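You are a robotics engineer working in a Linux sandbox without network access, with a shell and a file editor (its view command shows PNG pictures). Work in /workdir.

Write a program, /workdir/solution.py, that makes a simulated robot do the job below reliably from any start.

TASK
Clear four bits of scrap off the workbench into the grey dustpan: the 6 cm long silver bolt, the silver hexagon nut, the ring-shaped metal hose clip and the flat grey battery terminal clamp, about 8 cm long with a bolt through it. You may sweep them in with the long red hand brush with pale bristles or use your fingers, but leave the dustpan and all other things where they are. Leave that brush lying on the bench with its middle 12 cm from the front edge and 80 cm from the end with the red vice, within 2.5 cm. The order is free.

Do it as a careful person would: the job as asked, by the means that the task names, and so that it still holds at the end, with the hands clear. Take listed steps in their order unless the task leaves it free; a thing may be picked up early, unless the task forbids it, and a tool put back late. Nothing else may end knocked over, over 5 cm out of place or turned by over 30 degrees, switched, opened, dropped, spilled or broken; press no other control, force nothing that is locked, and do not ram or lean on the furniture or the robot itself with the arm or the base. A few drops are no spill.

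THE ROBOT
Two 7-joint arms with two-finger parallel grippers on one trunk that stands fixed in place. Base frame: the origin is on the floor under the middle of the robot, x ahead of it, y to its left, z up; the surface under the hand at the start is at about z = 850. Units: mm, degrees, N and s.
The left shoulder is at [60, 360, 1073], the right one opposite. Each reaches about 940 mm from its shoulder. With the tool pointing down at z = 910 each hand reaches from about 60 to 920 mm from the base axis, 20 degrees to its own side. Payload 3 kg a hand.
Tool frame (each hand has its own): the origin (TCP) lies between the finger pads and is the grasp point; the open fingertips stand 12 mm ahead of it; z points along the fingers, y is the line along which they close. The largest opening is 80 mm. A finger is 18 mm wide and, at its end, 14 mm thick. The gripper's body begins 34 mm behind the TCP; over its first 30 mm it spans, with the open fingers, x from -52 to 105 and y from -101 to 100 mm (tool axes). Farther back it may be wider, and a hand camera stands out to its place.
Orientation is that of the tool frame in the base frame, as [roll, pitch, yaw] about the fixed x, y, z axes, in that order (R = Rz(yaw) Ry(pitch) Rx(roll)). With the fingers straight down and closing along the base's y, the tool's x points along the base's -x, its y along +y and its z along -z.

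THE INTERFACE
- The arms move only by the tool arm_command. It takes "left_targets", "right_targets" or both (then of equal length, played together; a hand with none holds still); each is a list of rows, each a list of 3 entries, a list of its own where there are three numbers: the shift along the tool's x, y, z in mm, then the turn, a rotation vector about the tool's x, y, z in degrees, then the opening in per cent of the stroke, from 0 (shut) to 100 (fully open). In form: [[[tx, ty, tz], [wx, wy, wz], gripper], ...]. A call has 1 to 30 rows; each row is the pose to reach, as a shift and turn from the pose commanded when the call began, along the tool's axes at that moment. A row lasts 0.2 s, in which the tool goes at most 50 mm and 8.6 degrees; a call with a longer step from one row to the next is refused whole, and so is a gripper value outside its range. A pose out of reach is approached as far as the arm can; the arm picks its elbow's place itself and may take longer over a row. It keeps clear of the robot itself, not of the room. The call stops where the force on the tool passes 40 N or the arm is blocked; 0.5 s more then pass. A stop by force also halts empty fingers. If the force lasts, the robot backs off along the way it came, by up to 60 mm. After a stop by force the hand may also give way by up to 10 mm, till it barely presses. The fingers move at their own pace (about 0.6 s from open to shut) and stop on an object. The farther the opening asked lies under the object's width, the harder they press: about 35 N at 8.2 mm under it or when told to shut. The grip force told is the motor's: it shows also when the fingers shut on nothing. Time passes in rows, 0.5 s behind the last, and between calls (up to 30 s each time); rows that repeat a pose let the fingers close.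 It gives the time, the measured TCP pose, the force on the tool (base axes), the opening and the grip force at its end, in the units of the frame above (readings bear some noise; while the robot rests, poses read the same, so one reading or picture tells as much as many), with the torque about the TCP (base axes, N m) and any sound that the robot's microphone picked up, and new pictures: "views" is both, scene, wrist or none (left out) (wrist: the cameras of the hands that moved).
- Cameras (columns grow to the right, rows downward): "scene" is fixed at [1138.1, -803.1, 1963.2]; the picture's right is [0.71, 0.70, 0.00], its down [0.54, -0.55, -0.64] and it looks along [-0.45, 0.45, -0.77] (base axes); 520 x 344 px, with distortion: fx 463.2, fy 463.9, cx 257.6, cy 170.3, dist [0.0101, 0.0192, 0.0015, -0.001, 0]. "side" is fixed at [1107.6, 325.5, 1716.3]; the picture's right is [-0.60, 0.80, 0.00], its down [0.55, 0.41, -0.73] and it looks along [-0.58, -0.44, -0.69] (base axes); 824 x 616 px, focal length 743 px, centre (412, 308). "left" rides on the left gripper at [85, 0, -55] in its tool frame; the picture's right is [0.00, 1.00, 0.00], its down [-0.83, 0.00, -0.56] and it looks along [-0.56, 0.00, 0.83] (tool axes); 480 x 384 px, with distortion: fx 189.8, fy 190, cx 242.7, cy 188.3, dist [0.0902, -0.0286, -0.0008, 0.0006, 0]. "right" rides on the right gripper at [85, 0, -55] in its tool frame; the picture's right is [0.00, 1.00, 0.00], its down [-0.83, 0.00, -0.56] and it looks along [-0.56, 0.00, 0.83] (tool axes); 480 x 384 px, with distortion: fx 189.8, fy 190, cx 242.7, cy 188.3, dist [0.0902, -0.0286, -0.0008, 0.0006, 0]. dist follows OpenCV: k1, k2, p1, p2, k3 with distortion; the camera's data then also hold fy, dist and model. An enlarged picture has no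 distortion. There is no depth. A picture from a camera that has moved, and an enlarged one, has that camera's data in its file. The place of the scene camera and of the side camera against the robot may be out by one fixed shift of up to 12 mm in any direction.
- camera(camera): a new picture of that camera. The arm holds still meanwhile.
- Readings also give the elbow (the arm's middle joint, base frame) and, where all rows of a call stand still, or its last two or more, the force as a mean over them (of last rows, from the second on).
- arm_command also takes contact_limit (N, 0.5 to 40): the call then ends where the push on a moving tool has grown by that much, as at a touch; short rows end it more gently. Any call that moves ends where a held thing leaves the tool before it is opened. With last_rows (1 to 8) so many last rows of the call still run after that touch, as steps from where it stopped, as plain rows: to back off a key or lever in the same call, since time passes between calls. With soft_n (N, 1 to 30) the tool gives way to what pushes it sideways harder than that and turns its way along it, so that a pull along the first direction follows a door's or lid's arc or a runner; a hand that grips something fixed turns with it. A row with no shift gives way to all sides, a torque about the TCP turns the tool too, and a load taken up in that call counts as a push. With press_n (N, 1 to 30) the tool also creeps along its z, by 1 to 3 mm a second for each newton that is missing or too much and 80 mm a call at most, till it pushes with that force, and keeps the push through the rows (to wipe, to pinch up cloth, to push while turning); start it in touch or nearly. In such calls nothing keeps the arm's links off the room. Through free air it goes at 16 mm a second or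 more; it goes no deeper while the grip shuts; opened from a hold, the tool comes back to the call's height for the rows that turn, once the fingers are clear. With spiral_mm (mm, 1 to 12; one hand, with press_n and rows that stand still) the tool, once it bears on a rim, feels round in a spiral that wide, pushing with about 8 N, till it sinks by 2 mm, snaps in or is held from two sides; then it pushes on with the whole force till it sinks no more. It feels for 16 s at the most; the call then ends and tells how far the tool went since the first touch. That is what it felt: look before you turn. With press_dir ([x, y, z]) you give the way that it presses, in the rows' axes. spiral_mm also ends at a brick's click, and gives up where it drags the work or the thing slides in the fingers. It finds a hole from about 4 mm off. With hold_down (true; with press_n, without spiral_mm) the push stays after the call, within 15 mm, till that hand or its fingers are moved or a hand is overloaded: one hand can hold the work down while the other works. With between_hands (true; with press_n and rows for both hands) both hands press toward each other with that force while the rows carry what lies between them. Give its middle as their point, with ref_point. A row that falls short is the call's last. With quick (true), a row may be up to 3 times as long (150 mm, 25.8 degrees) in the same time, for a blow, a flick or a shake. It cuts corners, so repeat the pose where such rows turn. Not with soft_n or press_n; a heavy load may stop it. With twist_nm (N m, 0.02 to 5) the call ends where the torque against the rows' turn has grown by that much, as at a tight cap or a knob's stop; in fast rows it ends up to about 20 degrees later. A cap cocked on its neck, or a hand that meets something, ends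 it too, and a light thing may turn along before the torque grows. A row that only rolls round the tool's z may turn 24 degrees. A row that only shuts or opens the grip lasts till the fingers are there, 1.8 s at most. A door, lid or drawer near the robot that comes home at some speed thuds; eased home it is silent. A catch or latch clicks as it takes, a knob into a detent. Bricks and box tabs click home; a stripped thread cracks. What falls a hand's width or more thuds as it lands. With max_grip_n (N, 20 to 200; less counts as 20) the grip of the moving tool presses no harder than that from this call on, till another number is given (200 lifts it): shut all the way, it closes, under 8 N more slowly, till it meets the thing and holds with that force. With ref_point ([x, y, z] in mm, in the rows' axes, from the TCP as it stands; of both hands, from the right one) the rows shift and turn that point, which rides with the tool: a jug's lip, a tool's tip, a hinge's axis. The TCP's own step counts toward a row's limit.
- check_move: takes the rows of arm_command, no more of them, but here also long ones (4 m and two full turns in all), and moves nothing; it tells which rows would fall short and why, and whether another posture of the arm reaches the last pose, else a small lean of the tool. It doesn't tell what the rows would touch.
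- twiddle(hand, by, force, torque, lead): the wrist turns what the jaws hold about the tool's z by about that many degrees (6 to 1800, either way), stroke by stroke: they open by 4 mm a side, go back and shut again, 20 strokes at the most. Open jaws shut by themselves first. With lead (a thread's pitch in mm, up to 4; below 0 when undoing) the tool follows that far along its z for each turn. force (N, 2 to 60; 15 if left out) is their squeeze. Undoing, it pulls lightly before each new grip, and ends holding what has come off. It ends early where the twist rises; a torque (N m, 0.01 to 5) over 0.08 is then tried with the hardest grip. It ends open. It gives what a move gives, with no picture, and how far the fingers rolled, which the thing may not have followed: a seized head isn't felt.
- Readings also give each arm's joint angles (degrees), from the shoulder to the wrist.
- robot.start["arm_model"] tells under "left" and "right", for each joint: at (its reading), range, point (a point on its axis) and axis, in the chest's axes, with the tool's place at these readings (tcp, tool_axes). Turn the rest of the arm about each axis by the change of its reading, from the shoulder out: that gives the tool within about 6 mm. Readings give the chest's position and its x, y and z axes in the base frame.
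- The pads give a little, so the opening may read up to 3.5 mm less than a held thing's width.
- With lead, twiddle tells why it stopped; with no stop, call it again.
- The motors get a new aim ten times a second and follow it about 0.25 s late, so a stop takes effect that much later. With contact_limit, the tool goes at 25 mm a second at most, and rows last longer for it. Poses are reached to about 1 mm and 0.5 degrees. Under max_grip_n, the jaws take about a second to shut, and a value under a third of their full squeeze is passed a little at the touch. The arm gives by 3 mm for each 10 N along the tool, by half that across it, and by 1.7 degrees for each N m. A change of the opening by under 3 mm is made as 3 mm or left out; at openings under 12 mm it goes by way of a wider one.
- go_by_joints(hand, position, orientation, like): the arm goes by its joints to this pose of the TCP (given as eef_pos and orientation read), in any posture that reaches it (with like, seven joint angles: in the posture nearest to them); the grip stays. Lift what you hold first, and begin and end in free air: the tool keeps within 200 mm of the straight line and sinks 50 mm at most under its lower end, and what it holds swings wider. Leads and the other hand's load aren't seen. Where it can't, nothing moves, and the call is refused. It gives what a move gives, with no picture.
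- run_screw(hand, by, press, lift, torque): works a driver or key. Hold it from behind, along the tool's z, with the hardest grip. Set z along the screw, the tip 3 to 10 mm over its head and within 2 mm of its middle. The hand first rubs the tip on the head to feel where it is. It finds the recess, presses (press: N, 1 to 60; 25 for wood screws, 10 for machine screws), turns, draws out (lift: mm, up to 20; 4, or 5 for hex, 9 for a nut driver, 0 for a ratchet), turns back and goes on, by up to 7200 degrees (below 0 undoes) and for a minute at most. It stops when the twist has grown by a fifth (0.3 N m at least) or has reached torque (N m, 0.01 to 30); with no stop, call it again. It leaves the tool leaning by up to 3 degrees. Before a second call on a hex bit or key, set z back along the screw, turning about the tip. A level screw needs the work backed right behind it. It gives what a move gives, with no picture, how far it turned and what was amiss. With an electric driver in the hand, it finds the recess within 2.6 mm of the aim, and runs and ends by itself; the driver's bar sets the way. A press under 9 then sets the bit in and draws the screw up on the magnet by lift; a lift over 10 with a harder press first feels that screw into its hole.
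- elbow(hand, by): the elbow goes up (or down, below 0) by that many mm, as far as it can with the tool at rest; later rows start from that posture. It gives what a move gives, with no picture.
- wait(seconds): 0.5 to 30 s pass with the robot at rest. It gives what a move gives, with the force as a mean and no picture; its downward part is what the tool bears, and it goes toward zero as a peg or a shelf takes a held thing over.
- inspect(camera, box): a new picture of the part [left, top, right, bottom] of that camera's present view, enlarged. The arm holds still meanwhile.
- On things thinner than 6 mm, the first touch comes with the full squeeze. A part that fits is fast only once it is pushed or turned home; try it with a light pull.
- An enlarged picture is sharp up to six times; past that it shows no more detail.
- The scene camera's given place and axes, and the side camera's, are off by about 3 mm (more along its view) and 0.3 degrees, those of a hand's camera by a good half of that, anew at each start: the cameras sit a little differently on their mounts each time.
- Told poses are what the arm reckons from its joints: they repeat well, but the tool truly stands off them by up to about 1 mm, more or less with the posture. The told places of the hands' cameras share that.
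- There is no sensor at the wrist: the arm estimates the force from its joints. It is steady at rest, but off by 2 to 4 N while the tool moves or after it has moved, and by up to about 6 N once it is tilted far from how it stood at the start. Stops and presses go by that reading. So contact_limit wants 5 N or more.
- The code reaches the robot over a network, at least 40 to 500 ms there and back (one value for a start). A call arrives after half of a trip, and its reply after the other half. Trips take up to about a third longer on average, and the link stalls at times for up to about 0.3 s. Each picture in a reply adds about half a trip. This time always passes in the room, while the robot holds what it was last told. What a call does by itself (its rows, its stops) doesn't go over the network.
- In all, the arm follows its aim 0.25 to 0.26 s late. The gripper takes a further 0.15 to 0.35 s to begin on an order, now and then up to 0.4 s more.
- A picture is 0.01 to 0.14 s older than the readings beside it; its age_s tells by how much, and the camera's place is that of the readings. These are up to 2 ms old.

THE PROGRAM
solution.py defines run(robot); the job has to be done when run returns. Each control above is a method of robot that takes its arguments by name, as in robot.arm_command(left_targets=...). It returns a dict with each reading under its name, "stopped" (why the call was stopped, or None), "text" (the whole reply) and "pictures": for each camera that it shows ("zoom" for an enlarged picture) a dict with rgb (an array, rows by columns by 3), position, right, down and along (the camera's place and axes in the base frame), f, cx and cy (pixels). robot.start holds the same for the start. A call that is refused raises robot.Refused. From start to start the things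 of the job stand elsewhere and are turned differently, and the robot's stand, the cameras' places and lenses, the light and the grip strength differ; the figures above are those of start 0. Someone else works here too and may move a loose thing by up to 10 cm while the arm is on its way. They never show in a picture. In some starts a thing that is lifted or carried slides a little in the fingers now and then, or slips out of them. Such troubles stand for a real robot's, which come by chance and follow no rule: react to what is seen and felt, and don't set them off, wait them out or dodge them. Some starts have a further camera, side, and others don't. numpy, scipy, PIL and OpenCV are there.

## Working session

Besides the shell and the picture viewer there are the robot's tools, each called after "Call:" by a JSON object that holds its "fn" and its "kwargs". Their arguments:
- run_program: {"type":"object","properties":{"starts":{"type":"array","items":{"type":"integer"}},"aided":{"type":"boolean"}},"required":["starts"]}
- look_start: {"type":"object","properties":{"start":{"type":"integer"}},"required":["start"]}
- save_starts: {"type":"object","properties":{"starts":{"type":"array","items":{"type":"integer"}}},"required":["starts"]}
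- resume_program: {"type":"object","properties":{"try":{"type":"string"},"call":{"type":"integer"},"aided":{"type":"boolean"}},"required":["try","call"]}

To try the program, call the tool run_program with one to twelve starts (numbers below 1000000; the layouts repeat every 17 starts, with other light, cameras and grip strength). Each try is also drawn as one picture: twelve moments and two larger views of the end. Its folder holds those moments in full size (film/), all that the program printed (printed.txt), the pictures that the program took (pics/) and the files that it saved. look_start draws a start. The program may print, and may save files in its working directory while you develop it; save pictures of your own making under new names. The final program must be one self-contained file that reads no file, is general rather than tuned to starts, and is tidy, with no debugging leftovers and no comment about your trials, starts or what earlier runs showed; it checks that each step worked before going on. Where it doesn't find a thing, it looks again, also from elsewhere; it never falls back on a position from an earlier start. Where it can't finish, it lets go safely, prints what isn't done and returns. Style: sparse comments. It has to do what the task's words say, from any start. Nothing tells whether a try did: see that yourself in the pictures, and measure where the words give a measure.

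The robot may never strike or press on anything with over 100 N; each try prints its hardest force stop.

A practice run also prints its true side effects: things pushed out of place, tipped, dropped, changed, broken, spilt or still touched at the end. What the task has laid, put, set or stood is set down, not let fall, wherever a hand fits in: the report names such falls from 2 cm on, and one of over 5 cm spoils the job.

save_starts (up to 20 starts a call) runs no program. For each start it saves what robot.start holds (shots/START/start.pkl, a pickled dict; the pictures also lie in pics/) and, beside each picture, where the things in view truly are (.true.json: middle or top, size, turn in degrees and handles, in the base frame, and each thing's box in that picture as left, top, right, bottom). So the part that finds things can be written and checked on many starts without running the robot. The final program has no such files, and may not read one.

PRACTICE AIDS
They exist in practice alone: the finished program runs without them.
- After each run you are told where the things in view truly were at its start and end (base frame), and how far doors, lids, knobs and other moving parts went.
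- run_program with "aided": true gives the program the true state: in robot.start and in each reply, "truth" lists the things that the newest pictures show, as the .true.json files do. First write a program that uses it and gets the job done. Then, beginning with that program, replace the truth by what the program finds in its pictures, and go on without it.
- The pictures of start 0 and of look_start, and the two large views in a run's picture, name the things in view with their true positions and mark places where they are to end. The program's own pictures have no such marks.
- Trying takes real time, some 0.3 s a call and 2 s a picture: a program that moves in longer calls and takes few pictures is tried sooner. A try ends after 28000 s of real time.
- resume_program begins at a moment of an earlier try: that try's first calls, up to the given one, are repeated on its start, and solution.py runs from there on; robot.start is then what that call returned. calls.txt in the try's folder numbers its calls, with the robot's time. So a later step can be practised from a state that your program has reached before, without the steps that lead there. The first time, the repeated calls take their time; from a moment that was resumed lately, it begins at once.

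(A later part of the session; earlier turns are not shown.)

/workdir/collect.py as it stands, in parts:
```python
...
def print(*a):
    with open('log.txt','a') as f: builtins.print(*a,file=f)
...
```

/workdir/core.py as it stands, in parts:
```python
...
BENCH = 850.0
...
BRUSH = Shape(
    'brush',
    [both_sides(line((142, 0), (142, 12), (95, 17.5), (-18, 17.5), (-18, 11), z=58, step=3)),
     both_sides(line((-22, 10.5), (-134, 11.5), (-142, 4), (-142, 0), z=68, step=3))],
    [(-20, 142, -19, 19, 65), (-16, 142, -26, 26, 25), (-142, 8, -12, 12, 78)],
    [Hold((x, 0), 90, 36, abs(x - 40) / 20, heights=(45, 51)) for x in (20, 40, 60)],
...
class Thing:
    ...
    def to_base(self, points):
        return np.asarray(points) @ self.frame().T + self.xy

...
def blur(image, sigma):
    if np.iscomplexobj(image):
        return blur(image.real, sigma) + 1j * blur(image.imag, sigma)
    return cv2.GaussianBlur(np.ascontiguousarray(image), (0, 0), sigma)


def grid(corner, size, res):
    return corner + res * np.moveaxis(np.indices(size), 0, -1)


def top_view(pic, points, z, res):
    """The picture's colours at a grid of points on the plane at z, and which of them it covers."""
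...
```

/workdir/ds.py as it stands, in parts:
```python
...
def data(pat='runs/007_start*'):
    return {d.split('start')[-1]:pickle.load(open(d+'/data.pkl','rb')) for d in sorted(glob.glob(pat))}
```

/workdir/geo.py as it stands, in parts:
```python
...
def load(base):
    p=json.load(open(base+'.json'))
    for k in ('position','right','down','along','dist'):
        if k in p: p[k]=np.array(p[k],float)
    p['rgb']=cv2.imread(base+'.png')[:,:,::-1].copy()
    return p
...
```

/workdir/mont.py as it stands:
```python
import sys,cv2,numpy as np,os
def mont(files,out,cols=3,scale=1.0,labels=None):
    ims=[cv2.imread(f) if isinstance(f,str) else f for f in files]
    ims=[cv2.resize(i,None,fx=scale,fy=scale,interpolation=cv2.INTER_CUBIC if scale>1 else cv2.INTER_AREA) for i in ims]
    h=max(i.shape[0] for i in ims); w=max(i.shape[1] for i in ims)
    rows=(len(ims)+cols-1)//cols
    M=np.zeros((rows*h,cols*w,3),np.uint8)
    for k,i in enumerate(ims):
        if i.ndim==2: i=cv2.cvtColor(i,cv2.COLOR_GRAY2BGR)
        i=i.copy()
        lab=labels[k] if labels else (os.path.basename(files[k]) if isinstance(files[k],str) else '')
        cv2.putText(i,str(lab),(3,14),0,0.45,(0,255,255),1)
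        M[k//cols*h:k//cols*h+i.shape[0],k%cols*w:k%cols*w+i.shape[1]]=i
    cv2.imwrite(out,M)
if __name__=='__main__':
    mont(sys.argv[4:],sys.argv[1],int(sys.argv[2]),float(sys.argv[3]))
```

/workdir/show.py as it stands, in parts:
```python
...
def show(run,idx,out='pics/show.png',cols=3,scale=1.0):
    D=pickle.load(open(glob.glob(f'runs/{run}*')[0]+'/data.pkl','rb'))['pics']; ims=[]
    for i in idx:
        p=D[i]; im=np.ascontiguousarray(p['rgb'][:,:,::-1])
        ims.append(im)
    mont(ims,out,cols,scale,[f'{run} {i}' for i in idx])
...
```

Call:
{"fn": "run_program", "kwargs": {"starts": [1,4,7,9,12,14], "aided": true}}

```text
start 1: the program ran to its end; ended at 104 s after 54 calls; force stops 0; side effects: none; picture: runs/010_start1/film.png
truly, at the start (base frame, mm): bolt middle [457.0, 79.0, 859.0], turned -8.0 degrees; dustpan top [541.0, -421.0, 855.0], turned 98.0 degrees; nut middle [477.0, -68.0, 854.0], turned -171.0 degrees; hose clip middle [656.0, 135.0, 856.0], turned -149.0 degrees; battery terminal clamp middle [782.0, -358.0, 859.0], turned -98.0 degrees; hand brush middle [527.0, 242.0, 889.0], turned -90.0 degrees; workbench top top [930.0, -120.0, 850.0], turned -90.0 degrees; dustpan middle [546.0, -458.0, 882.0], turned 98.0 degrees; cover bolt middle [720.0, 86.0, 884.0], turned -90.0 degrees; small washer middle [724.0, 210.0, 853.0], turned -90.0 degrees; cover bolt middle [809.0, 175.0, 884.0], turned -90.0 degrees; plastic tag middle [731.0, -219.0, 851.0], turned -90.0 degrees; purple battery pack release button middle [823.0, 266.0, 895.0], slid to -0.0 (shut 0.0, open 3.0); black card end middle [765.0, 218.0, 853.0], turned to 0.0 degrees (shut 0.0, open 150.0); terminal clamp bolt middle [781.0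, -338.0, 861.0], turned to -0.0 degrees (shut 0.0, open 720.0); round cream release button middle [824.0, -336.0, 900.0], slid to -0.0 (shut 0.0, open 4.0)
truly, at the end (base frame, mm): bolt middle [457.0, 79.0, 859.0], turned -8.0 degrees; dustpan top [541.0, -421.0, 855.0], turned 98.0 degrees; nut middle [477.0, -68.0, 854.0], turned -171.0 degrees; hose clip middle [668.0, 205.0, 856.0], turned -172.0 degrees; battery terminal clamp middle [782.0, -358.0, 859.0], turned -98.0 degrees; hand brush middle [572.0, 239.0, 880.0], turned -91.0 degrees; dustpan middle [546.0, -458.0, 882.0], turned 98.0 degrees; vice screw bar middle [345.0, 760.0, 896.0], turned to 0.0 degrees (shut 0.0, open 200.0); spare purple pack release button middle [753.0, -602.0, 892.0], slid to -0.0 (shut 0.0, open 3.0); parts scale tare button middle [739.0, 470.0, 869.0], slid to -0.0 (shut 0.0, open 2.0)
truly, parts that move: purple battery pack release button slides from 0 (shut) to 3 (open) mm: -0 at the start, -0 to -0 on the way, -0 at the end; black card end turns from 0 (shut) to 150 (open) degrees: 0 at the start, 0 to 0 on the way, 0 at the end; terminal clamp bolt turns from 0 (shut) to 720 (open) degrees: -0 at the start, -0 to -0 on the way, -0 at the end; round cream release button slides from 0 (shut) to 4 (open) mm: -0 at the start, -0 to -0 on the way, -0 at the end; vice screw bar turns from 0 (shut) to 200 (open) degrees: 0 at the start, 0 to 0 on the way, 0 at the end; parts scale tare button slides from 0 (shut) to 2 (open) mm: -0 at the start, -0 to -0 on the way, -0 at the end; spare purple pack release button slides from 0 (shut) to 3 (open) mm: -0 at the start, -0 to -0 on the way, -0 at the end; vice jaw slides from 0 (shut) to 80 (open) mm: 0 at the start, 0 to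 0 on the way, 0 at the end
Not done: the nut was not found; the hose clip was not found; the bolt was not found; the battery terminal clamp was not found; the brush is not at its place

start 4: the program ran to its end; ended at 107 s after 54 calls; force stops 0; side effects: none; picture: runs/010_start4/film.png
truly, at the start (base frame, mm): bolt middle [446.0, 122.0, 859.0], turned -10.0 degrees; dustpan top [560.0, -250.0, 855.0], turned -90.0 degrees; nut middle [584.0, 47.0, 854.0], turned 158.0 degrees; hose clip middle [532.0, 120.0, 856.0], turned 13.0 degrees; battery terminal clamp middle [782.0, -258.0, 859.0], turned -98.0 degrees; hand brush middle [472.0, 347.0, 889.0], turned -90.0 degrees; workbench top top [930.0, -20.0, 850.0], turned -90.0 degrees; cover bolt middle [720.0, 186.0, 884.0], turned -90.0 degrees; small washer middle [724.0, 310.0, 853.0], turned -90.0 degrees; dustpan middle [560.0, -212.0, 882.0], turned -90.0 degrees; cover bolt middle [809.0, 275.0, 884.0], turned -90.0 degrees; black card end middle [765.0, 318.0, 853.0], turned to 0.0 degrees (shut 0.0, open 150.0); plastic tag middle [730.0, 115.0, 851.0], turned -90.0 degrees; cover bolt middle [753.0, 66.0, 884.0], turned -90.0 degrees; purple battery pack release button middle [823.0, 366.0, 895.0], slid to -0.0 (shut 0.0, open 3.0); plastic tag middle [731.0, -119.0, 851.0], turned -90.0 degrees
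truly, at the end (base frame, mm): bolt middle [446.0, 122.0, 859.0], turned -10.0 degrees; dustpan top [560.0, -250.0, 855.0], turned -90.0 degrees; nut middle [584.0, 47.0, 854.0], turned 158.0 degrees; hose clip middle [532.0, 120.0, 856.0], turned 13.0 degrees; battery terminal clamp middle [782.0, -258.0, 859.0], turned -98.0 degrees; hand brush middle [575.0, 347.0, 880.0], turned -84.0 degrees; workbench top top [930.0, -20.0, 850.0], turned -90.0 degrees; spare purple pack release button middle [753.0, -502.0, 892.0], slid to -0.0 (shut 0.0, open 3.0); parts scale tare button middle [739.0, 570.0, 869.0], slid to -0.0 (shut 0.0, open 2.0)
truly, parts that move: black card end turns from 0 (shut) to 150 (open) degrees: 0 at the start, 0 to 0 on the way, 0 at the end; purple battery pack release button slides from 0 (shut) to 3 (open) mm: -0 at the start, -0 to -0 on the way, -0 at the end; parts scale tare button slides from 0 (shut) to 2 (open) mm: -0 at the start, -0 to -0 on the way, -0 at the end; vice jaw slides from 0 (shut) to 80 (open) mm: 0 at the start, 0 to 0 on the way, 0 at the end; vice screw bar turns from 0 (shut) to 200 (open) degrees: 0 at the start, 0 to 0 on the way, 0 at the end; spare purple pack release button slides from 0 (shut) to 3 (open) mm: -0 at the start, -0 to -0 on the way, -0 at the end; round cream release button slides from 0 (shut) to 4 (open) mm: -0 at the start, -0 to -0 on the way, -0 at the end; terminal clamp bolt turns from 0 (shut) to 720 (open) degrees: -0 at the start, -0 to -0 on the way, -0 at the end
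Not done: the nut was not found; the hose clip was not found; the bolt was not found; the battery terminal clamp was not found; the brush is not at its place

start 7: the program ran to its end; ended at 106 s after 54 calls; force stops 0; side effects: none; picture: runs/010_start7/film.png
truly, at the start (base frame, mm): bolt middle [548.0, -38.0, 859.0], turned 117.0 degrees; dustpan top [521.0, -344.0, 855.0], turned 100.0 degrees; nut middle [500.0, 11.0, 854.0], turned -90.0 degrees; hose clip middle [640.0, 158.0, 856.0], turned 85.0 degrees; battery terminal clamp middle [782.0, -308.0, 859.0], turned -98.0 degrees; hand brush middle [483.0, 304.0, 889.0], turned -90.0 degrees; workbench top top [930.0, -70.0, 850.0], turned -90.0 degrees; dustpan middle [527.0, -381.0, 882.0], turned 100.0 degrees; cover bolt middle [720.0, 136.0, 884.0], turned -90.0 degrees; small washer middle [724.0, 260.0, 853.0], turned -90.0 degrees; plastic tag middle [731.0, -169.0, 851.0], turned -90.0 degrees; cover bolt middle [809.0, 225.0, 884.0], turned -90.0 degrees; purple battery pack release button middle [823.0, 316.0, 895.0], slid to -0.0 (shut 0.0, open 3.0); black card end middle [765.0, 268.0, 853.0], turned to 0.0 degrees (shut 0.0, open 150.0); terminal clamp bolt middle [781.0, -288.0, 861.0], turned to -0.0 degrees (shut 0.0, open 720.0); flattened wiper sleeve middle [830.0, 266.0, 853.0], turned -90.0 degrees
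truly, at the end (base frame, mm): bolt middle [548.0, -38.0, 859.0], turned 117.0 degrees; dustpan top [521.0, -344.0, 855.0], turned 100.0 degrees; nut middle [500.0, 11.0, 854.0], turned -90.0 degrees; hose clip middle [640.0, 158.0, 856.0], turned 85.0 degrees; battery terminal clamp middle [782.0, -308.0, 859.0], turned -98.0 degrees; hand brush middle [562.0, 302.0, 880.0], turned -93.0 degrees; workbench top top [930.0, -70.0, 850.0], turned -90.0 degrees; dustpan middle [527.0, -381.0, 882.0], turned 100.0 degrees; vice jaw middle [420.0, 810.0, 920.0], slid to 0.0 (shut 0.0, open 80.0); spare purple pack release button middle [753.0, -552.0, 892.0], slid to -0.0 (shut 0.0, open 3.0); parts scale tare button middle [739.0, 520.0, 869.0], slid to -0.0 (shut 0.0, open 2.0); vice screw bar middle [345.0, 810.0, 896.0], turned to 0.0 degrees (shut 0.0, open 200.0)
truly, parts that move: purple battery pack release button slides from 0 (shut) to 3 (open) mm: -0 at the start, -0 to -0 on the way, -0 at the end; black card end turns from 0 (shut) to 150 (open) degrees: 0 at the start, 0 to 0 on the way, 0 at the end; terminal clamp bolt turns from 0 (shut) to 720 (open) degrees: -0 at the start, -0 to -0 on the way, -0 at the end; vice jaw slides from 0 (shut) to 80 (open) mm: 0 at the start, 0 to 0 on the way, 0 at the end; parts scale tare button slides from 0 (shut) to 2 (open) mm: -0 at the start, -0 to -0 on the way, -0 at the end; vice screw bar turns from 0 (shut) to 200 (open) degrees: 0 at the start, 0 to 0 on the way, 0 at the end; spare purple pack release button slides from 0 (shut) to 3 (open) mm: -0 at the start, -0 to -0 on the way, -0 at the end; round cream release button slides from 0 (shut) to 4 (open) mm: -0 at the start, -0 to -0 on the way, -0 at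 the end
Not done: the nut was not found; the hose clip was not found; the bolt was not found; the battery terminal clamp was not found; the brush is not at its place

start 9: the program ran to its end; ended at 114 s after 54 calls; force stops 0; side effects: none; picture: runs/010_start9/film.png
truly, at the start (base frame, mm): bolt middle [615.0, 187.0, 859.0], turned -170.0 degrees; dustpan top [588.0, -336.0, 855.0], turned -79.0 degrees; nut middle [705.0, 200.0, 854.0], turned -120.0 degrees; hose clip middle [482.0, 92.0, 856.0], turned 149.0 degrees; battery terminal clamp middle [832.0, -258.0, 859.0], turned -98.0 degrees; hand brush middle [641.0, 383.0, 889.0], turned -90.0 degrees; workbench top top [980.0, -20.0, 850.0], turned -90.0 degrees; dustpan middle [581.0, -298.0, 882.0], turned -79.0 degrees; cover bolt middle [770.0, 186.0, 884.0], turned -90.0 degrees; small washer middle [774.0, 310.0, 853.0], turned -90.0 degrees; round cream release button middle [874.0, -236.0, 900.0], slid to -0.0 (shut 0.0, open 4.0); plastic tag middle [781.0, -119.0, 851.0], turned -90.0 degrees; terminal clamp bolt middle [831.0, -238.0, 861.0], turned to -0.0 degrees (shut 0.0, open 720.0)
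truly, at the end (base frame, mm): bolt middle [615.0, 187.0, 859.0], turned -170.0 degrees; dustpan top [588.0, -336.0, 855.0], turned -79.0 degrees; nut middle [705.0, 200.0, 854.0], turned -120.0 degrees; hose clip middle [482.0, 92.0, 856.0], turned 149.0 degrees; battery terminal clamp middle [832.0, -258.0, 859.0], turned -98.0 degrees; hand brush middle [538.0, 382.0, 880.0], turned -91.0 degrees; workbench top top [980.0, -20.0, 850.0], turned -90.0 degrees; dustpan middle [581.0, -298.0, 882.0], turned -79.0 degrees
truly, parts that move: round cream release button slides from 0 (shut) to 4 (open) mm: -0 at the start, -0 to -0 on the way, -0 at the end; terminal clamp bolt turns from 0 (shut) to 720 (open) degrees: -0 at the start, -0 to -0 on the way, -0 at the end; vice jaw slides from 0 (shut) to 80 (open) mm: 0 at the start, 0 to 0 on the way, 0 at the end; parts scale tare button slides from 0 (shut) to 2 (open) mm: -0 at the start, -0 to -0 on the way, -0 at the end; vice screw bar turns from 0 (shut) to 200 (open) degrees: 0 at the start, 0 to 0 on the way, 0 at the end; spare purple pack release button slides from 0 (shut) to 3 (open) mm: -0 at the start, -0 to -0 on the way, -0 at the end; black card end turns from 0 (shut) to 150 (open) degrees: 0 at the start, 0 to 0 on the way, 0 at the end; purple battery pack release button slides from 0 (shut) to 3 (open) mm: -0 at the start, -0 to -0 on the way, -0 at the end
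Not done: the nut was not found; the hose clip was not found; the bolt was not found; the battery terminal clamp was not found; the brush is not at its place

start 12: the program ran to its end; ended at 120 s after 54 calls; force stops 0; side effects: none; picture: runs/010_start12/film.png
truly, at the start (base frame, mm): bolt middle [494.0, -65.0, 859.0], turned -144.0 degrees; dustpan top [563.0, -394.0, 855.0], turned 102.0 degrees; nut middle [507.0, 18.0, 854.0], turned -143.0 degrees; hose clip middle [573.0, 46.0, 856.0], turned 26.0 degrees; battery terminal clamp middle [832.0, -358.0, 859.0], turned -98.0 degrees; hand brush middle [679.0, 286.0, 889.0], turned -90.0 degrees; workbench top top [980.0, -120.0, 850.0], turned -90.0 degrees; dustpan middle [571.0, -431.0, 882.0], turned 102.0 degrees; cover bolt middle [770.0, 86.0, 884.0], turned -90.0 degrees; small washer middle [774.0, 210.0, 853.0], turned -90.0 degrees; black card end middle [815.0, 218.0, 853.0], turned to 0.0 degrees (shut 0.0, open 150.0); plastic tag middle [781.0, -219.0, 851.0], turned -90.0 degrees; cover bolt middle [859.0, 175.0, 884.0], turned -90.0 degrees; plastic tag middle [780.0, 15.0, 851.0], turned -90.0 degrees; purple battery pack release button middle [873.0, 266.0, 895.0], slid to -0.0 (shut 0.0, open 3.0); cover bolt middle [803.0, -34.0, 884.0], turned -90.0 degrees
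truly, at the end (base frame, mm): bolt middle [494.0, -65.0, 859.0], turned -144.0 degrees; dustpan top [563.0, -394.0, 855.0], turned 102.0 degrees; nut middle [507.0, 18.0, 854.0], turned -143.0 degrees; hose clip middle [573.0, 46.0, 856.0], turned 26.0 degrees; battery terminal clamp middle [832.0, -358.0, 859.0], turned -98.0 degrees; hand brush middle [579.0, 286.0, 880.0], turned -84.0 degrees; workbench top top [980.0, -120.0, 850.0], turned -90.0 degrees; dustpan middle [571.0, -431.0, 882.0], turned 102.0 degrees; vice jaw middle [470.0, 760.0, 920.0], slid to 0.0 (shut 0.0, open 80.0); vice screw bar middle [395.0, 760.0, 896.0], turned to 0.0 degrees (shut 0.0, open 200.0)
truly, parts that move: black card end turns from 0 (shut) to 150 (open) degrees: 0 at the start, 0 to 0 on the way, 0 at the end; purple battery pack release button slides from 0 (shut) to 3 (open) mm: -0 at the start, -0 to -0 on the way, -0 at the end; vice jaw slides from 0 (shut) to 80 (open) mm: 0 at the start, 0 to 0 on the way, 0 at the end; vice screw bar turns from 0 (shut) to 200 (open) degrees: 0 at the start, 0 to 0 on the way, 0 at the end; parts scale tare button slides from 0 (shut) to 2 (open) mm: -0 at the start, -0 to -0 on the way, -0 at the end; round cream release button slides from 0 (shut) to 4 (open) mm: -0 at the start, -0 to -0 on the way, -0 at the end; terminal clamp bolt turns from 0 (shut) to 720 (open) degrees: -0 at the start, -0 to -0 on the way, -0 at the end; spare purple pack release button slides from 0 (shut) to 3 (open) mm: -0 at the start, -0 to -0 on the way, -0 at the end
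Not done: the nut was not found; the hose clip was not found; the bolt was not found; the battery terminal clamp was not found; the brush is not at its place

start 14: the program ran to its end; ended at 115 s after 54 calls; force stops 0; side effects: none; picture: runs/010_start14/film.png
truly, at the start (base frame, mm): bolt middle [512.0, 4.0, 859.0], turned -157.0 degrees; dustpan top [543.0, -479.0, 855.0], turned -79.0 degrees; nut middle [500.0, 107.0, 854.0], turned 88.0 degrees; hose clip middle [607.0, 63.0, 856.0], turned 40.0 degrees; battery terminal clamp middle [782.0, -308.0, 859.0], turned -98.0 degrees; hand brush middle [614.0, 300.0, 889.0], turned -90.0 degrees; workbench top top [930.0, -70.0, 850.0], turned -90.0 degrees; cover bolt middle [720.0, 136.0, 884.0], turned -90.0 degrees; small washer middle [724.0, 260.0, 853.0], turned -90.0 degrees; cover bolt middle [809.0, 225.0, 884.0], turned -90.0 degrees; black card end middle [765.0, 268.0, 853.0], turned to 0.0 degrees (shut 0.0, open 150.0); cover bolt middle [753.0, 16.0, 884.0], turned -90.0 degrees; plastic tag middle [730.0, 65.0, 851.0], turned -90.0 degrees; purple battery pack release button middle [823.0, 316.0, 895.0], slid to -0.0 (shut 0.0, open 3.0); flywheel middle [841.0, 104.0, 875.0], turned -90.0 degrees; flattened wiper sleeve middle [830.0, 266.0, 853.0], turned -90.0 degrees
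truly, at the end (base frame, mm): bolt middle [512.0, 4.0, 859.0], turned -157.0 degrees; dustpan top [543.0, -479.0, 855.0], turned -79.0 degrees; nut middle [500.0, 107.0, 854.0], turned 88.0 degrees; hose clip middle [607.0, 63.0, 856.0], turned 40.0 degrees; battery terminal clamp middle [782.0, -308.0, 859.0], turned -98.0 degrees; hand brush middle [508.0, 299.0, 880.0], turned -88.0 degrees; workbench top top [930.0, -70.0, 850.0], turned -90.0 degrees; dustpan middle [536.0, -442.0, 882.0], turned -79.0 degrees; vice jaw middle [420.0, 810.0, 920.0], slid to 0.0 (shut 0.0, open 80.0); spare purple pack release button middle [753.0, -552.0, 892.0], slid to -0.0 (shut 0.0, open 3.0); parts scale tare button middle [739.0, 520.0, 869.0], slid to -0.0 (shut 0.0, open 2.0); vice screw bar middle [345.0, 810.0, 896.0], turned to 0.0 degrees (shut 0.0, open 200.0)
truly, parts that move: black card end turns from 0 (shut) to 150 (open) degrees: 0 at the start, 0 to 0 on the way, 0 at the end; purple battery pack release button slides from 0 (shut) to 3 (open) mm: -0 at the start, -0 to -0 on the way, -0 at the end; vice jaw slides from 0 (shut) to 80 (open) mm: 0 at the start, 0 to 0 on the way, 0 at the end; parts scale tare button slides from 0 (shut) to 2 (open) mm: -0 at the start, -0 to -0 on the way, -0 at the end; spare purple pack release button slides from 0 (shut) to 3 (open) mm: -0 at the start, -0 to -0 on the way, -0 at the end; vice screw bar turns from 0 (shut) to 200 (open) degrees: 0 at the start, 0 to 0 on the way, 0 at the end; round cream release button slides from 0 (shut) to 4 (open) mm: -0 at the start, -0 to -0 on the way, -0 at the end; terminal clamp bolt turns from 0 (shut) to 720 (open) degrees: -0 at the start, -0 to -0 on the way, -0 at the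 end
Not done: the nut was not found; the hose clip was not found; the bolt was not found; the battery terminal clamp was not found; the brush is not at its place
```

```bash
cd /workdir && for s in 1 4 7 9 12 14; do echo == $s; grep -A40 "deep" runs/010_start$s/log.txt | grep "deep\|TRUTH\|look\|STOP" | cut -c1-130; done; python - <<'E'
import pickle,numpy as np,cv2
from mont import mont
ims=[];lab=[]
for s in (1,4,7,9,12,14):
    D=pickle.load(open(f'runs/010_start{s}/data.pkl','rb'))['pics']
    t=[i for i,p in enumerate(D) if p.get('tag')=='toppled']
    for i in (t[0],t[3]): ims.append(np.ascontiguousarray(D[i]['rgb'][:,:,::-1])); lab.append(f'{s} {i}')
mont(ims,'pics/show.png',4,0.9,lab)
E
```

```text
== 1
deep True 35.8
      TRUTH brush [529.0, 242.0, 850.0, -90.0, 928.0] -> [528.0, 242.0, 858.0, -90.0, 936.0] tilt 0
      TRUTH brush [528.0, 242.0, 858.0, -90.0, 936.0] -> [499.0, 242.0, 857.0, -90.0, 935.0] tilt 0
      TRUTH brush [499.0, 242.0, 857.0, -90.0, 935.0] -> [499.0, 241.0, 850.0, -90.0, 928.0] tilt 0
  look 9 [529, 241] 390 [brush 0.82 [500, 240] -90 e1.4]
      TRUTH brush [499.0, 241.0, 850.0, -90.0, 928.0] -> [598.0, 240.0, 833.0, -90.0, 928.0] tilt 177
  look 11 [598, 240] 390 [brush 0.47 [599, 238] -89 e1.9 MISS]
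  look 12 [628, 360] 390 [brush 0.44 [599, 238] -92 e2.3 MISS]
  look 13 [578, 140] 390 [brush 0.42 [595, 244] -90 e4.8 MISS]
      TRUTH hose clip [658.0, 132.0, 850.0, -149.0, 862.0] -> [669.0, 201.0, 850.0, -172.0, 862.0] tilt 0
      TRUTH brush [598.0, 240.0, 833.0, -90.0, 928.0] -> [565.0, 240.0, 834.0, -90.0, 933.0] tilt 164
      TRUTH brush [565.0, 240.0, 834.0, -90.0, 933.0] -> [572.0, 239.0, 833.0, -91.0, 928.0] tilt 177
  look 15 [572, 239] 390 [brush 0.46 [572, 237] -91 e1.7 MISS]
  look 16 [602, 359] 390 [brush 0.45 [575, 253] -93 e14.0 MISS]
  look 17 [552, 139] 390 [brush 0.42 [571, 204] -90 e35.4 MISS]
== 4
deep True 35.9
      TRUTH brush [473.0, 347.0, 850.0, -90.0, 928.0] -> [474.0, 348.0, 856.0, -90.0, 934.0] tilt 1
      TRUTH brush [474.0, 348.0, 857.0, -90.0, 935.0] -> [444.0, 345.0, 856.0, -90.0, 936.0] tilt 0
      TRUTH brush [444.0, 345.0, 856.0, -90.0, 936.0] -> [443.0, 347.0, 850.0, -90.0, 929.0] tilt 1
  look 9 [474, 344] 390 [brush 0.83 [444, 345] -90 e2.2]
      TRUTH brush [443.0, 347.0, 850.0, -90.0, 928.0] -> [543.0, 345.0, 833.0, -89.0, 928.0] tilt 177
  look 11 [543, 345] 390 [brush 0.48 [544, 343] -89 e1.7 MISS]
  look 12 [573, 465] 390 [brush 0.44 [544, 344] -92 e1.7 MISS]
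  look 13 [523, 245] 390 [brush 0.43 [541, 349] -89 e4.5 MISS]
      TRUTH brush [543.0, 345.0, 833.0, -89.0, 928.0] -> [575.0, 347.0, 833.0, -84.0, 928.0] tilt 177
  look 15 [575, 347] 390 [brush 0.49 [575, 345] -84 e2.2 MISS]
  look 16 [605, 467] 390 [brush 0.43 [578, 344] -87 e4.1 MISS]
  look 17 [555, 247] 390 [brush 0.44 [576, 312] -83 e35.2 MISS]
== 7
deep True 35.9
      TRUTH brush [484.0, 304.0, 850.0, -90.0, 928.0] -> [484.0, 304.0, 856.0, -90.0, 934.0] tilt 0
      TRUTH brush [484.0, 304.0, 856.0, -90.0, 934.0] -> [455.0, 303.0, 857.0, -90.0, 935.0] tilt 0
      TRUTH brush [454.0, 303.0, 858.0, -90.0, 935.0] -> [455.0, 303.0, 850.0, -90.0, 928.0] tilt 0
  look 9 [485, 305] 390 [brush 0.84 [456, 304] -90 e1.3]
      TRUTH brush [455.0, 303.0, 850.0, -90.0, 928.0] -> [556.0, 302.0, 833.0, -92.0, 928.0] tilt 177
  look 11 [556, 302] 390 [brush 0.36 [558, 282] -91 e20.0 MISS]
  look 12 [586, 422] 390 [brush 0.40 [555, 338] 90 e35.9 MISS]
  look 13 [536, 202] 390 [brush 0.38 [557, 269] -90 e33.0 MISS]
      TRUTH brush [556.0, 302.0, 833.0, -92.0, 928.0] -> [565.0, 302.0, 833.0, -93.0, 930.0] tilt 173
    89.8 l 14 g [539, 263, 895] [180, 0, 88] w 0.0 27.5 F [-4.9, 0.2, -1.2] STOP stopped in row 10 (left hand): the force on the t
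      TRUTH brush [565.0, 302.0, 833.0, -93.0, 930.0] -> [562.0, 302.0, 833.0, -93.0, 928.0] tilt 177
  look 15 [562, 302] 390 [brush 0.38 [564, 282] -92 e20.0 MISS]
  look 16 [592, 422] 390 [brush 0.38 [561, 300] -96 e2.0 MISS]
  look 17 [542, 202] 390 [brush 0.35 [562, 269] -92 e33.2 MISS]
== 9
deep True 35.9
      TRUTH brush [640.0, 383.0, 850.0, -90.0, 928.0] -> [639.0, 383.0, 854.0, -90.0, 934.0] tilt 0
      TRUTH brush [639.0, 383.0, 856.0, -90.0, 935.0] -> [610.0, 382.0, 857.0, -90.0, 937.0] tilt 1
      TRUTH brush [610.0, 382.0, 858.0, -90.0, 937.0] -> [610.0, 382.0, 850.0, -91.0, 930.0] tilt 1
  look 9 [640, 382] 390 [brush 0.84 [609, 382] -91 e1.9]
      TRUTH brush [611.0, 382.0, 850.0, -90.0, 928.0] -> [512.0, 382.0, 833.0, -90.0, 928.0] tilt 177
  look 11 [512, 382] 390 [brush 0.50 [510, 381] -91 e2.2 MISS]
  look 12 [542, 502] 390 [brush 0.44 [511, 381] -92 e1.9 MISS]
  look 13 [492, 282] 390 [brush 0.43 [509, 348] -90 e34.1 MISS]
      TRUTH brush [512.0, 382.0, 833.0, -90.0, 928.0] -> [548.0, 382.0, 834.0, -92.0, 933.0] tilt 161
      TRUTH brush [548.0, 382.0, 834.0, -92.0, 933.0] -> [538.0, 382.0, 833.0, -91.0, 928.0] tilt 177
  look 15 [538, 382] 390 [brush 0.51 [537, 380] -92 e2.3 MISS]
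  look 16 [568, 502] 390 [brush 0.44 [536, 380] -94 e2.5 MISS]
  look 17 [518, 282] 390 [brush 0.44 [535, 349] -91 e33.3 MISS]
== 12
deep True 36.0
      TRUTH brush [678.0, 286.0, 850.0, -90.0, 928.0] -> [678.0, 286.0, 857.0, -90.0, 935.0] tilt 0
      TRUTH brush [678.0, 286.0, 857.0, -90.0, 935.0] -> [648.0, 285.0, 857.0, -90.0, 935.0] tilt 1
      TRUTH brush [648.0, 285.0, 856.0, -90.0, 935.0] -> [648.0, 286.0, 850.0, -90.0, 928.0] tilt 0
  look 9 [679, 284] 390 [brush 0.82 [649, 285] -90 e1.2]
      TRUTH brush [649.0, 286.0, 850.0, -90.0, 928.0] -> [548.0, 284.0, 833.0, -88.0, 928.0] tilt 177
  look 11 [548, 284] 390 [brush 0.53 [548, 283] -89 e1.2 MISS]
  look 12 [578, 404] 390 [brush 0.50 [551, 298] -90 e14.5 MISS]
  look 13 [528, 184] 390 [brush 0.49 [547, 248] -88 e36.5 MISS]
      TRUTH brush [548.0, 284.0, 833.0, -88.0, 928.0] -> [580.0, 286.0, 833.0, -84.0, 928.0] tilt 177
  look 15 [579, 286] 390 [brush 0.54 [580, 284] -85 e2.1 MISS]
  look 16 [609, 406] 390 [brush 0.49 [584, 299] -85 e14.1 MISS]
  look 17 [559, 186] 390 [brush 0.48 [580, 251] -84 e35.3 MISS]
== 14
deep True 35.9
      TRUTH brush [613.0, 300.0, 850.0, -90.0, 928.0] -> [613.0, 300.0, 855.0, -90.0, 934.0] tilt 0
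      TRUTH brush [613.0, 300.0, 855.0, -90.0, 934.0] -> [583.0, 300.0, 857.0, -90.0, 936.0] tilt 0
      TRUTH brush [583.0, 300.0, 857.0, -90.0, 936.0] -> [583.0, 300.0, 850.0, -90.0, 929.0] tilt 0
  look 9 [613, 298] 390 [brush 0.83 [584, 299] -90 e1.2]
      TRUTH brush [583.0, 300.0, 850.0, -90.0, 928.0] -> [481.0, 298.0, 833.0, -89.0, 928.0] tilt 177
  look 11 [481, 298] 390 [brush 0.44 [481, 296] -89 e1.8 MISS]
  look 12 [511, 418] 390 [brush 0.43 [481, 296] -91 e2.4 MISS]
  look 13 [461, 198] 390 [brush 0.40 [479, 261] -88 e36.8 MISS]
      TRUTH brush [481.0, 298.0, 833.0, -89.0, 928.0] -> [514.0, 299.0, 834.0, -88.0, 932.0] tilt 169
      TRUTH brush [514.0, 299.0, 834.0, -88.0, 932.0] -> [508.0, 299.0, 833.0, -88.0, 928.0] tilt 177
  look 15 [508, 299] 390 [brush 0.45 [508, 297] -88 e2.3 MISS]
  look 16 [538, 419] 390 [brush 0.43 [506, 334] 94 e35.3 MISS]
  look 17 [488, 199] 390 [brush 0.40 [507, 263] -87 e36.3 MISS]
```

View /workdir/pics/show.png

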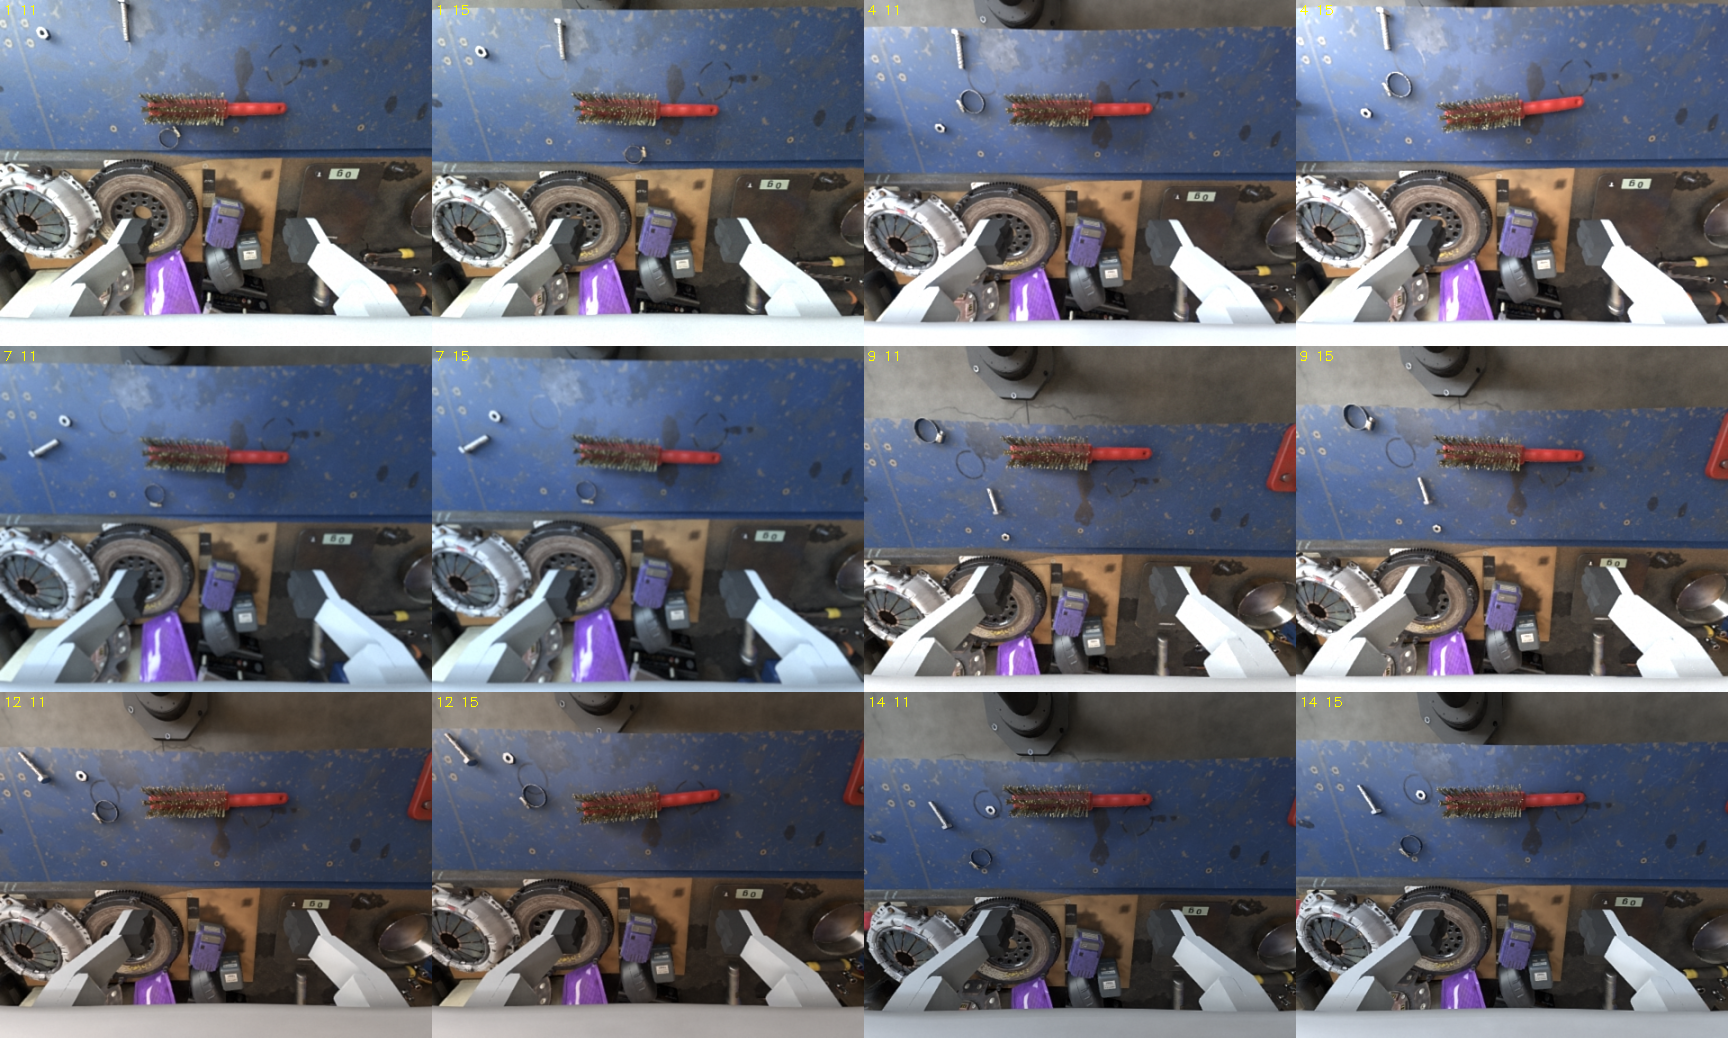

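```bash
cd /workdir && cat > st1.py <<'E'
import pickle,numpy as np,cv2,time,sys
from mont import mont
from core import *
def relief(pics, centre, half=110, res=2.0, sig=2.0):
    points = grid(centre - half, (int(2*half/res),)*2, res)
    zs = np.arange(0, 100, 3)
    agree = []
    for z in zs:
        views = []
        for pic in pics:
            view, seen = top_view(pic, points, BENCH + z, res)
            light = np.log(view + 20)
            detail = light - blur(light, sig)
            views.append(detail / np.sqrt(blur((detail ** 2).sum(-1), sig) + 1e-3)[..., None] * seen[..., None])
        agree.append(np.min([blur((a * b).sum(-1), sig) for a, b in zip(views, views[1:] + views[:1])], 0))
    agree = np.array(agree)
    return points, zs[agree.argmax(0)], agree.max(0)
if __name__=='__main__':
  ims=[];lab=[]
  for s in (1,4,7,9,12,14):
    D=[p for p in pickle.load(open(f'runs/010_start{s}/data.pkl','rb'))['pics'] if p.get('tag')=='stereo']
    t=time.time(); pts,h,c=relief(D[:3],D[0]['spot'],res=1.5); print(time.time()-t,[p['rgb'].shape for p in D],[round(p['f']) for p in D])
    v,_=top_view(D[0],pts,BENCH+10,1.5)
    col=cv2.applyColorMap((h*2.55).astype('u1'),cv2.COLORMAP_TURBO); col[c<0.6]=128
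    ims+=[v.astype('u1')[:,:,::-1].copy(),col]; lab+=[str(s),'']
  mont([cv2.resize(i,None,fx=3,fy=3,interpolation=cv2.INTER_NEAREST) for i in ims],'pics/show.png',4,1.0,lab)
E
python st1.py
```

```text
0.8197698593139648 [(384, 480, 3), (384, 480, 3), (384, 480, 3), (384, 480, 3)] [416, 483, 482, 416]
0.7901909351348877 [(384, 480, 3), (384, 480, 3), (384, 480, 3), (384, 480, 3)] [415, 480, 480, 413]
0.6766452789306641 [(384, 480, 3), (384, 480, 3), (384, 480, 3), (384, 480, 3)] [410, 480, 482, 417]
0.7056162357330322 [(384, 480, 3), (384, 480, 3), (384, 480, 3), (384, 480, 3)] [429, 494, 493, 429]
0.6984057426452637 [(384, 480, 3), (384, 480, 3), (384, 480, 3), (384, 480, 3)] [423, 486, 486, 425]
0.6605284214019775 [(384, 480, 3), (384, 480, 3), (384, 480, 3), (384, 480, 3)] [415, 481, 484, 415]
```

View /workdir/pics/show.png

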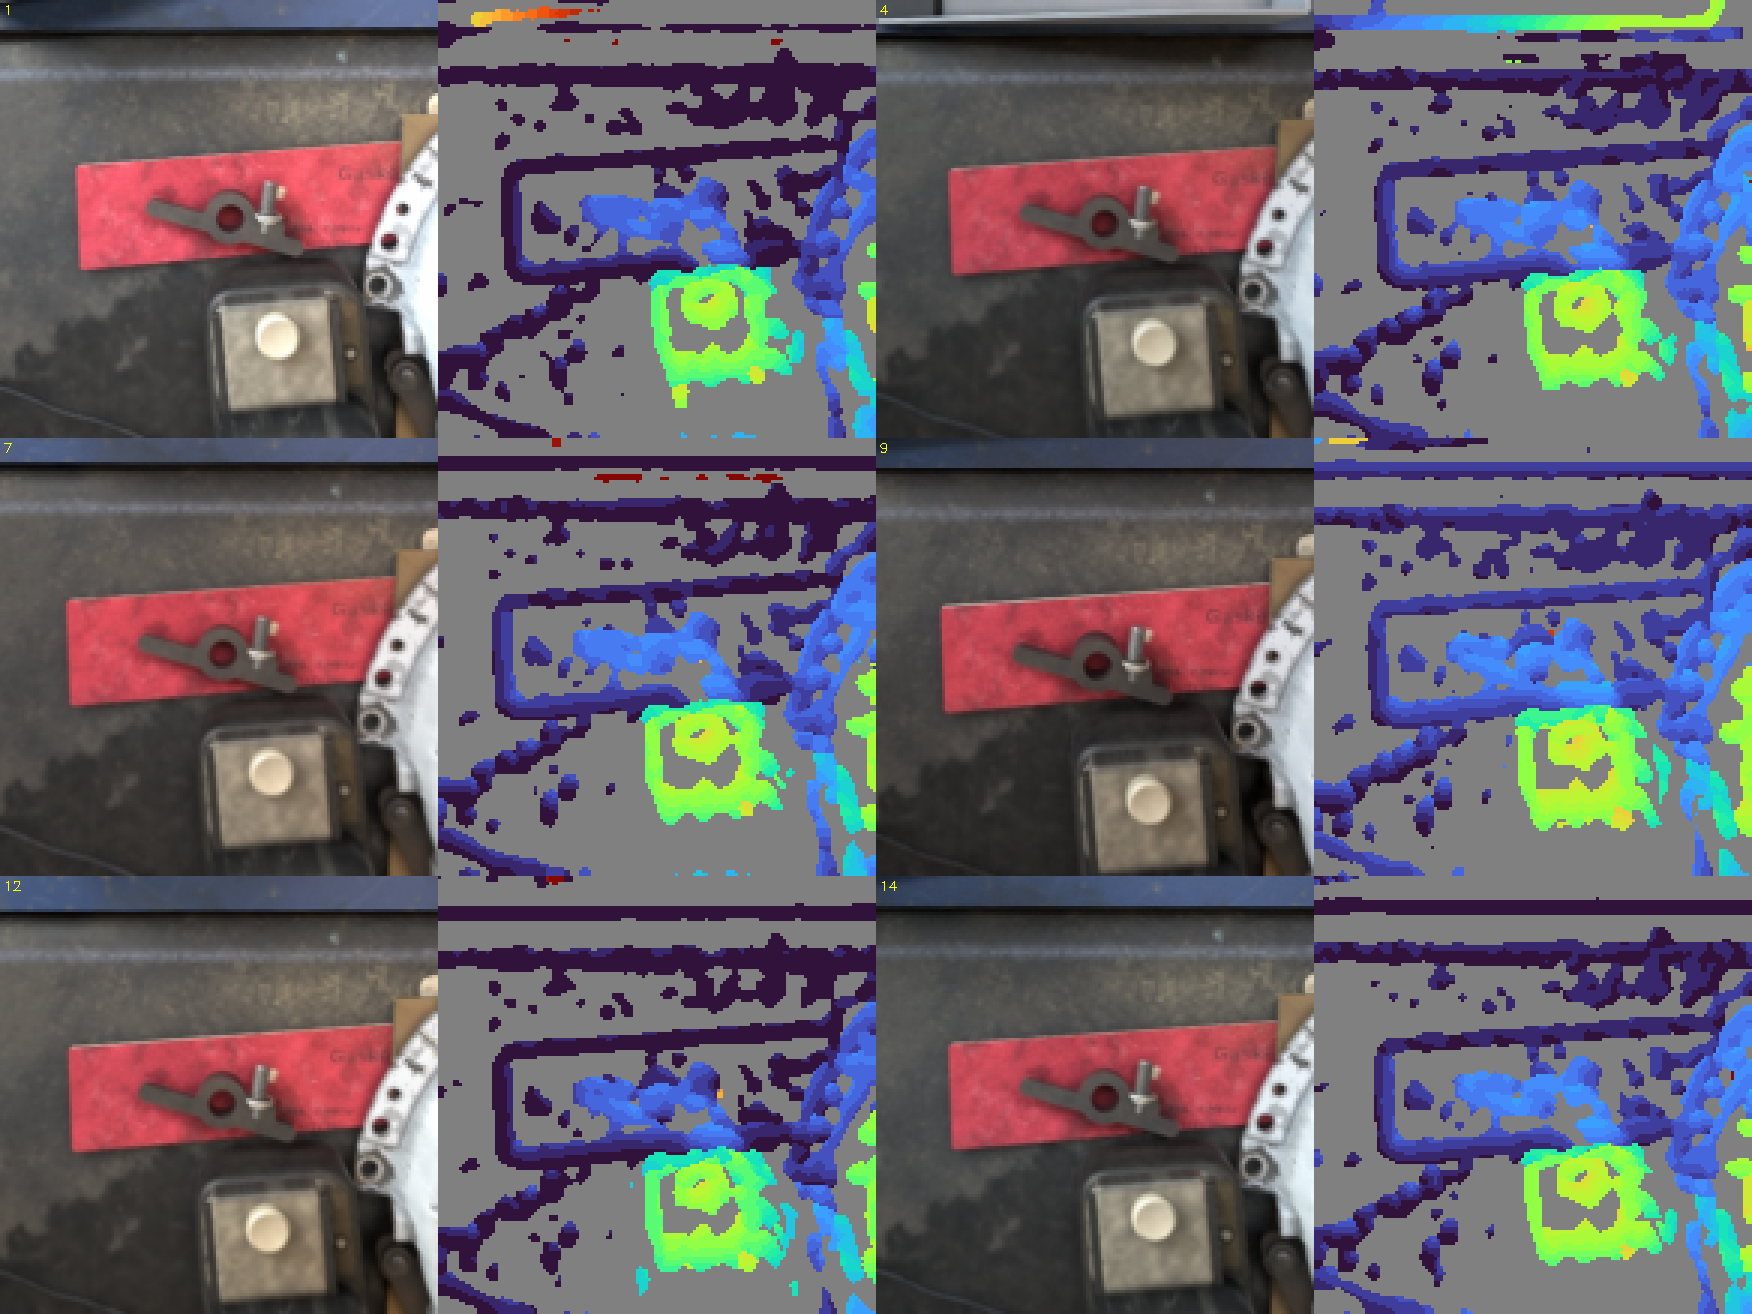

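```bash
cd /workdir && cat > st2.py <<'E'
import pickle,numpy as np,cv2,time,sys
from mont import mont
from core import *
def tall_points(pics, centre, half, thr=0.6):
    eye, heights, res = pics[0]['position'], np.arange(0, 100, 3), 1.5
    rays = (grid(centre - half, (int(2 * half / res),) * 2, res) - eye[:2]) / (eye[2] - BENCH)
    agreement = []
    for z in BENCH + heights:
        views = []
        for pic in pics:
            view, seen = top_view(pic, eye[:2] + rays * (eye[2] - z), z, res)
            detail = np.log(view + 20) - blur(np.log(view + 20), 2)
            views.append(detail * (seen / np.sqrt(blur((detail ** 2).sum(-1), 2) + 1e-3))[..., None])
        agreement.append(np.min([blur((a * b).sum(-1), 2) for a, b in combinations(views, 2)], 0))
    z = BENCH + heights[np.argmax(agreement, 0)]
    tall = ndimage.binary_erosion((np.max(agreement, 0) > thr) & (z > BENCH + 22))
    return np.dstack([eye[:2] + rays * (eye[2] - z[..., None]), z])[tall]
from itertools import combinations
if __name__=='__main__':
  ims=[];lab=[]
  for s in (1,4,7,9,12,14):
    D=[p for p in pickle.load(open(f'runs/010_start{s}/data.pkl','rb'))['pics'] if p.get('tag')=='stereo']
    c=D[0]['spot']; P=tall_points(D[:3],c,120,0.5)
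    v,_=top_view(D[0],grid(c-120,(480,480),0.5),BENCH+10,0.5); v=v.astype('u1')[:,:,::-1].copy()
    col=cv2.applyColorMap(((P[:,2]-BENCH)*2.55).astype('u1')[None],cv2.COLORMAP_TURBO)[0]
    for p,k in zip(P,col): cv2.circle(v,tuple(((p[:2]-c+120)*2).astype(int)[::-1].tolist()),1,k.tolist(),-1)
    ims+=[v]; lab+=[f'{s} {len(P)}']
  D=pickle.load(open(f'runs/009_start9/data.pkl','rb'))['pics']
  ims+=[np.ascontiguousarray(D[i]['rgb'][:,:,::-1]) for i in (112,280)]; lab+=['nut','nut']
  for s in (1,7,9,14):
    D=[p for p in pickle.load(open(f'runs/010_start{s}/data.pkl','rb'))['pics'] if p.get('tag')=='toppled']
    p=D[3]; t=p['truth']['brush']; b=Thing(BRUSH,t[:2],t[3])
    v,_=top_view(p,b.to_base(grid([-160,-53],(480,160),2/3)),BENCH+15,2/3); v=v.transpose(1,0,2)
    w=(v[...,0]-v[...,2])/(v[...,0]+v[...,2]+20); r=(v[...,0]-v[...,1:].max(-1))/(v[...,0]+20)
    ims+=[np.vstack([v[:,:,::-1]]+[np.dstack([np.clip(128+250*k,0,255)]*3) for k in (w,r)]).astype('u1')]; lab+=[str(s)]
  mont(ims,'pics/show.png',4,0.9,lab)
E
python st2.py
```

```text
(no output)
```

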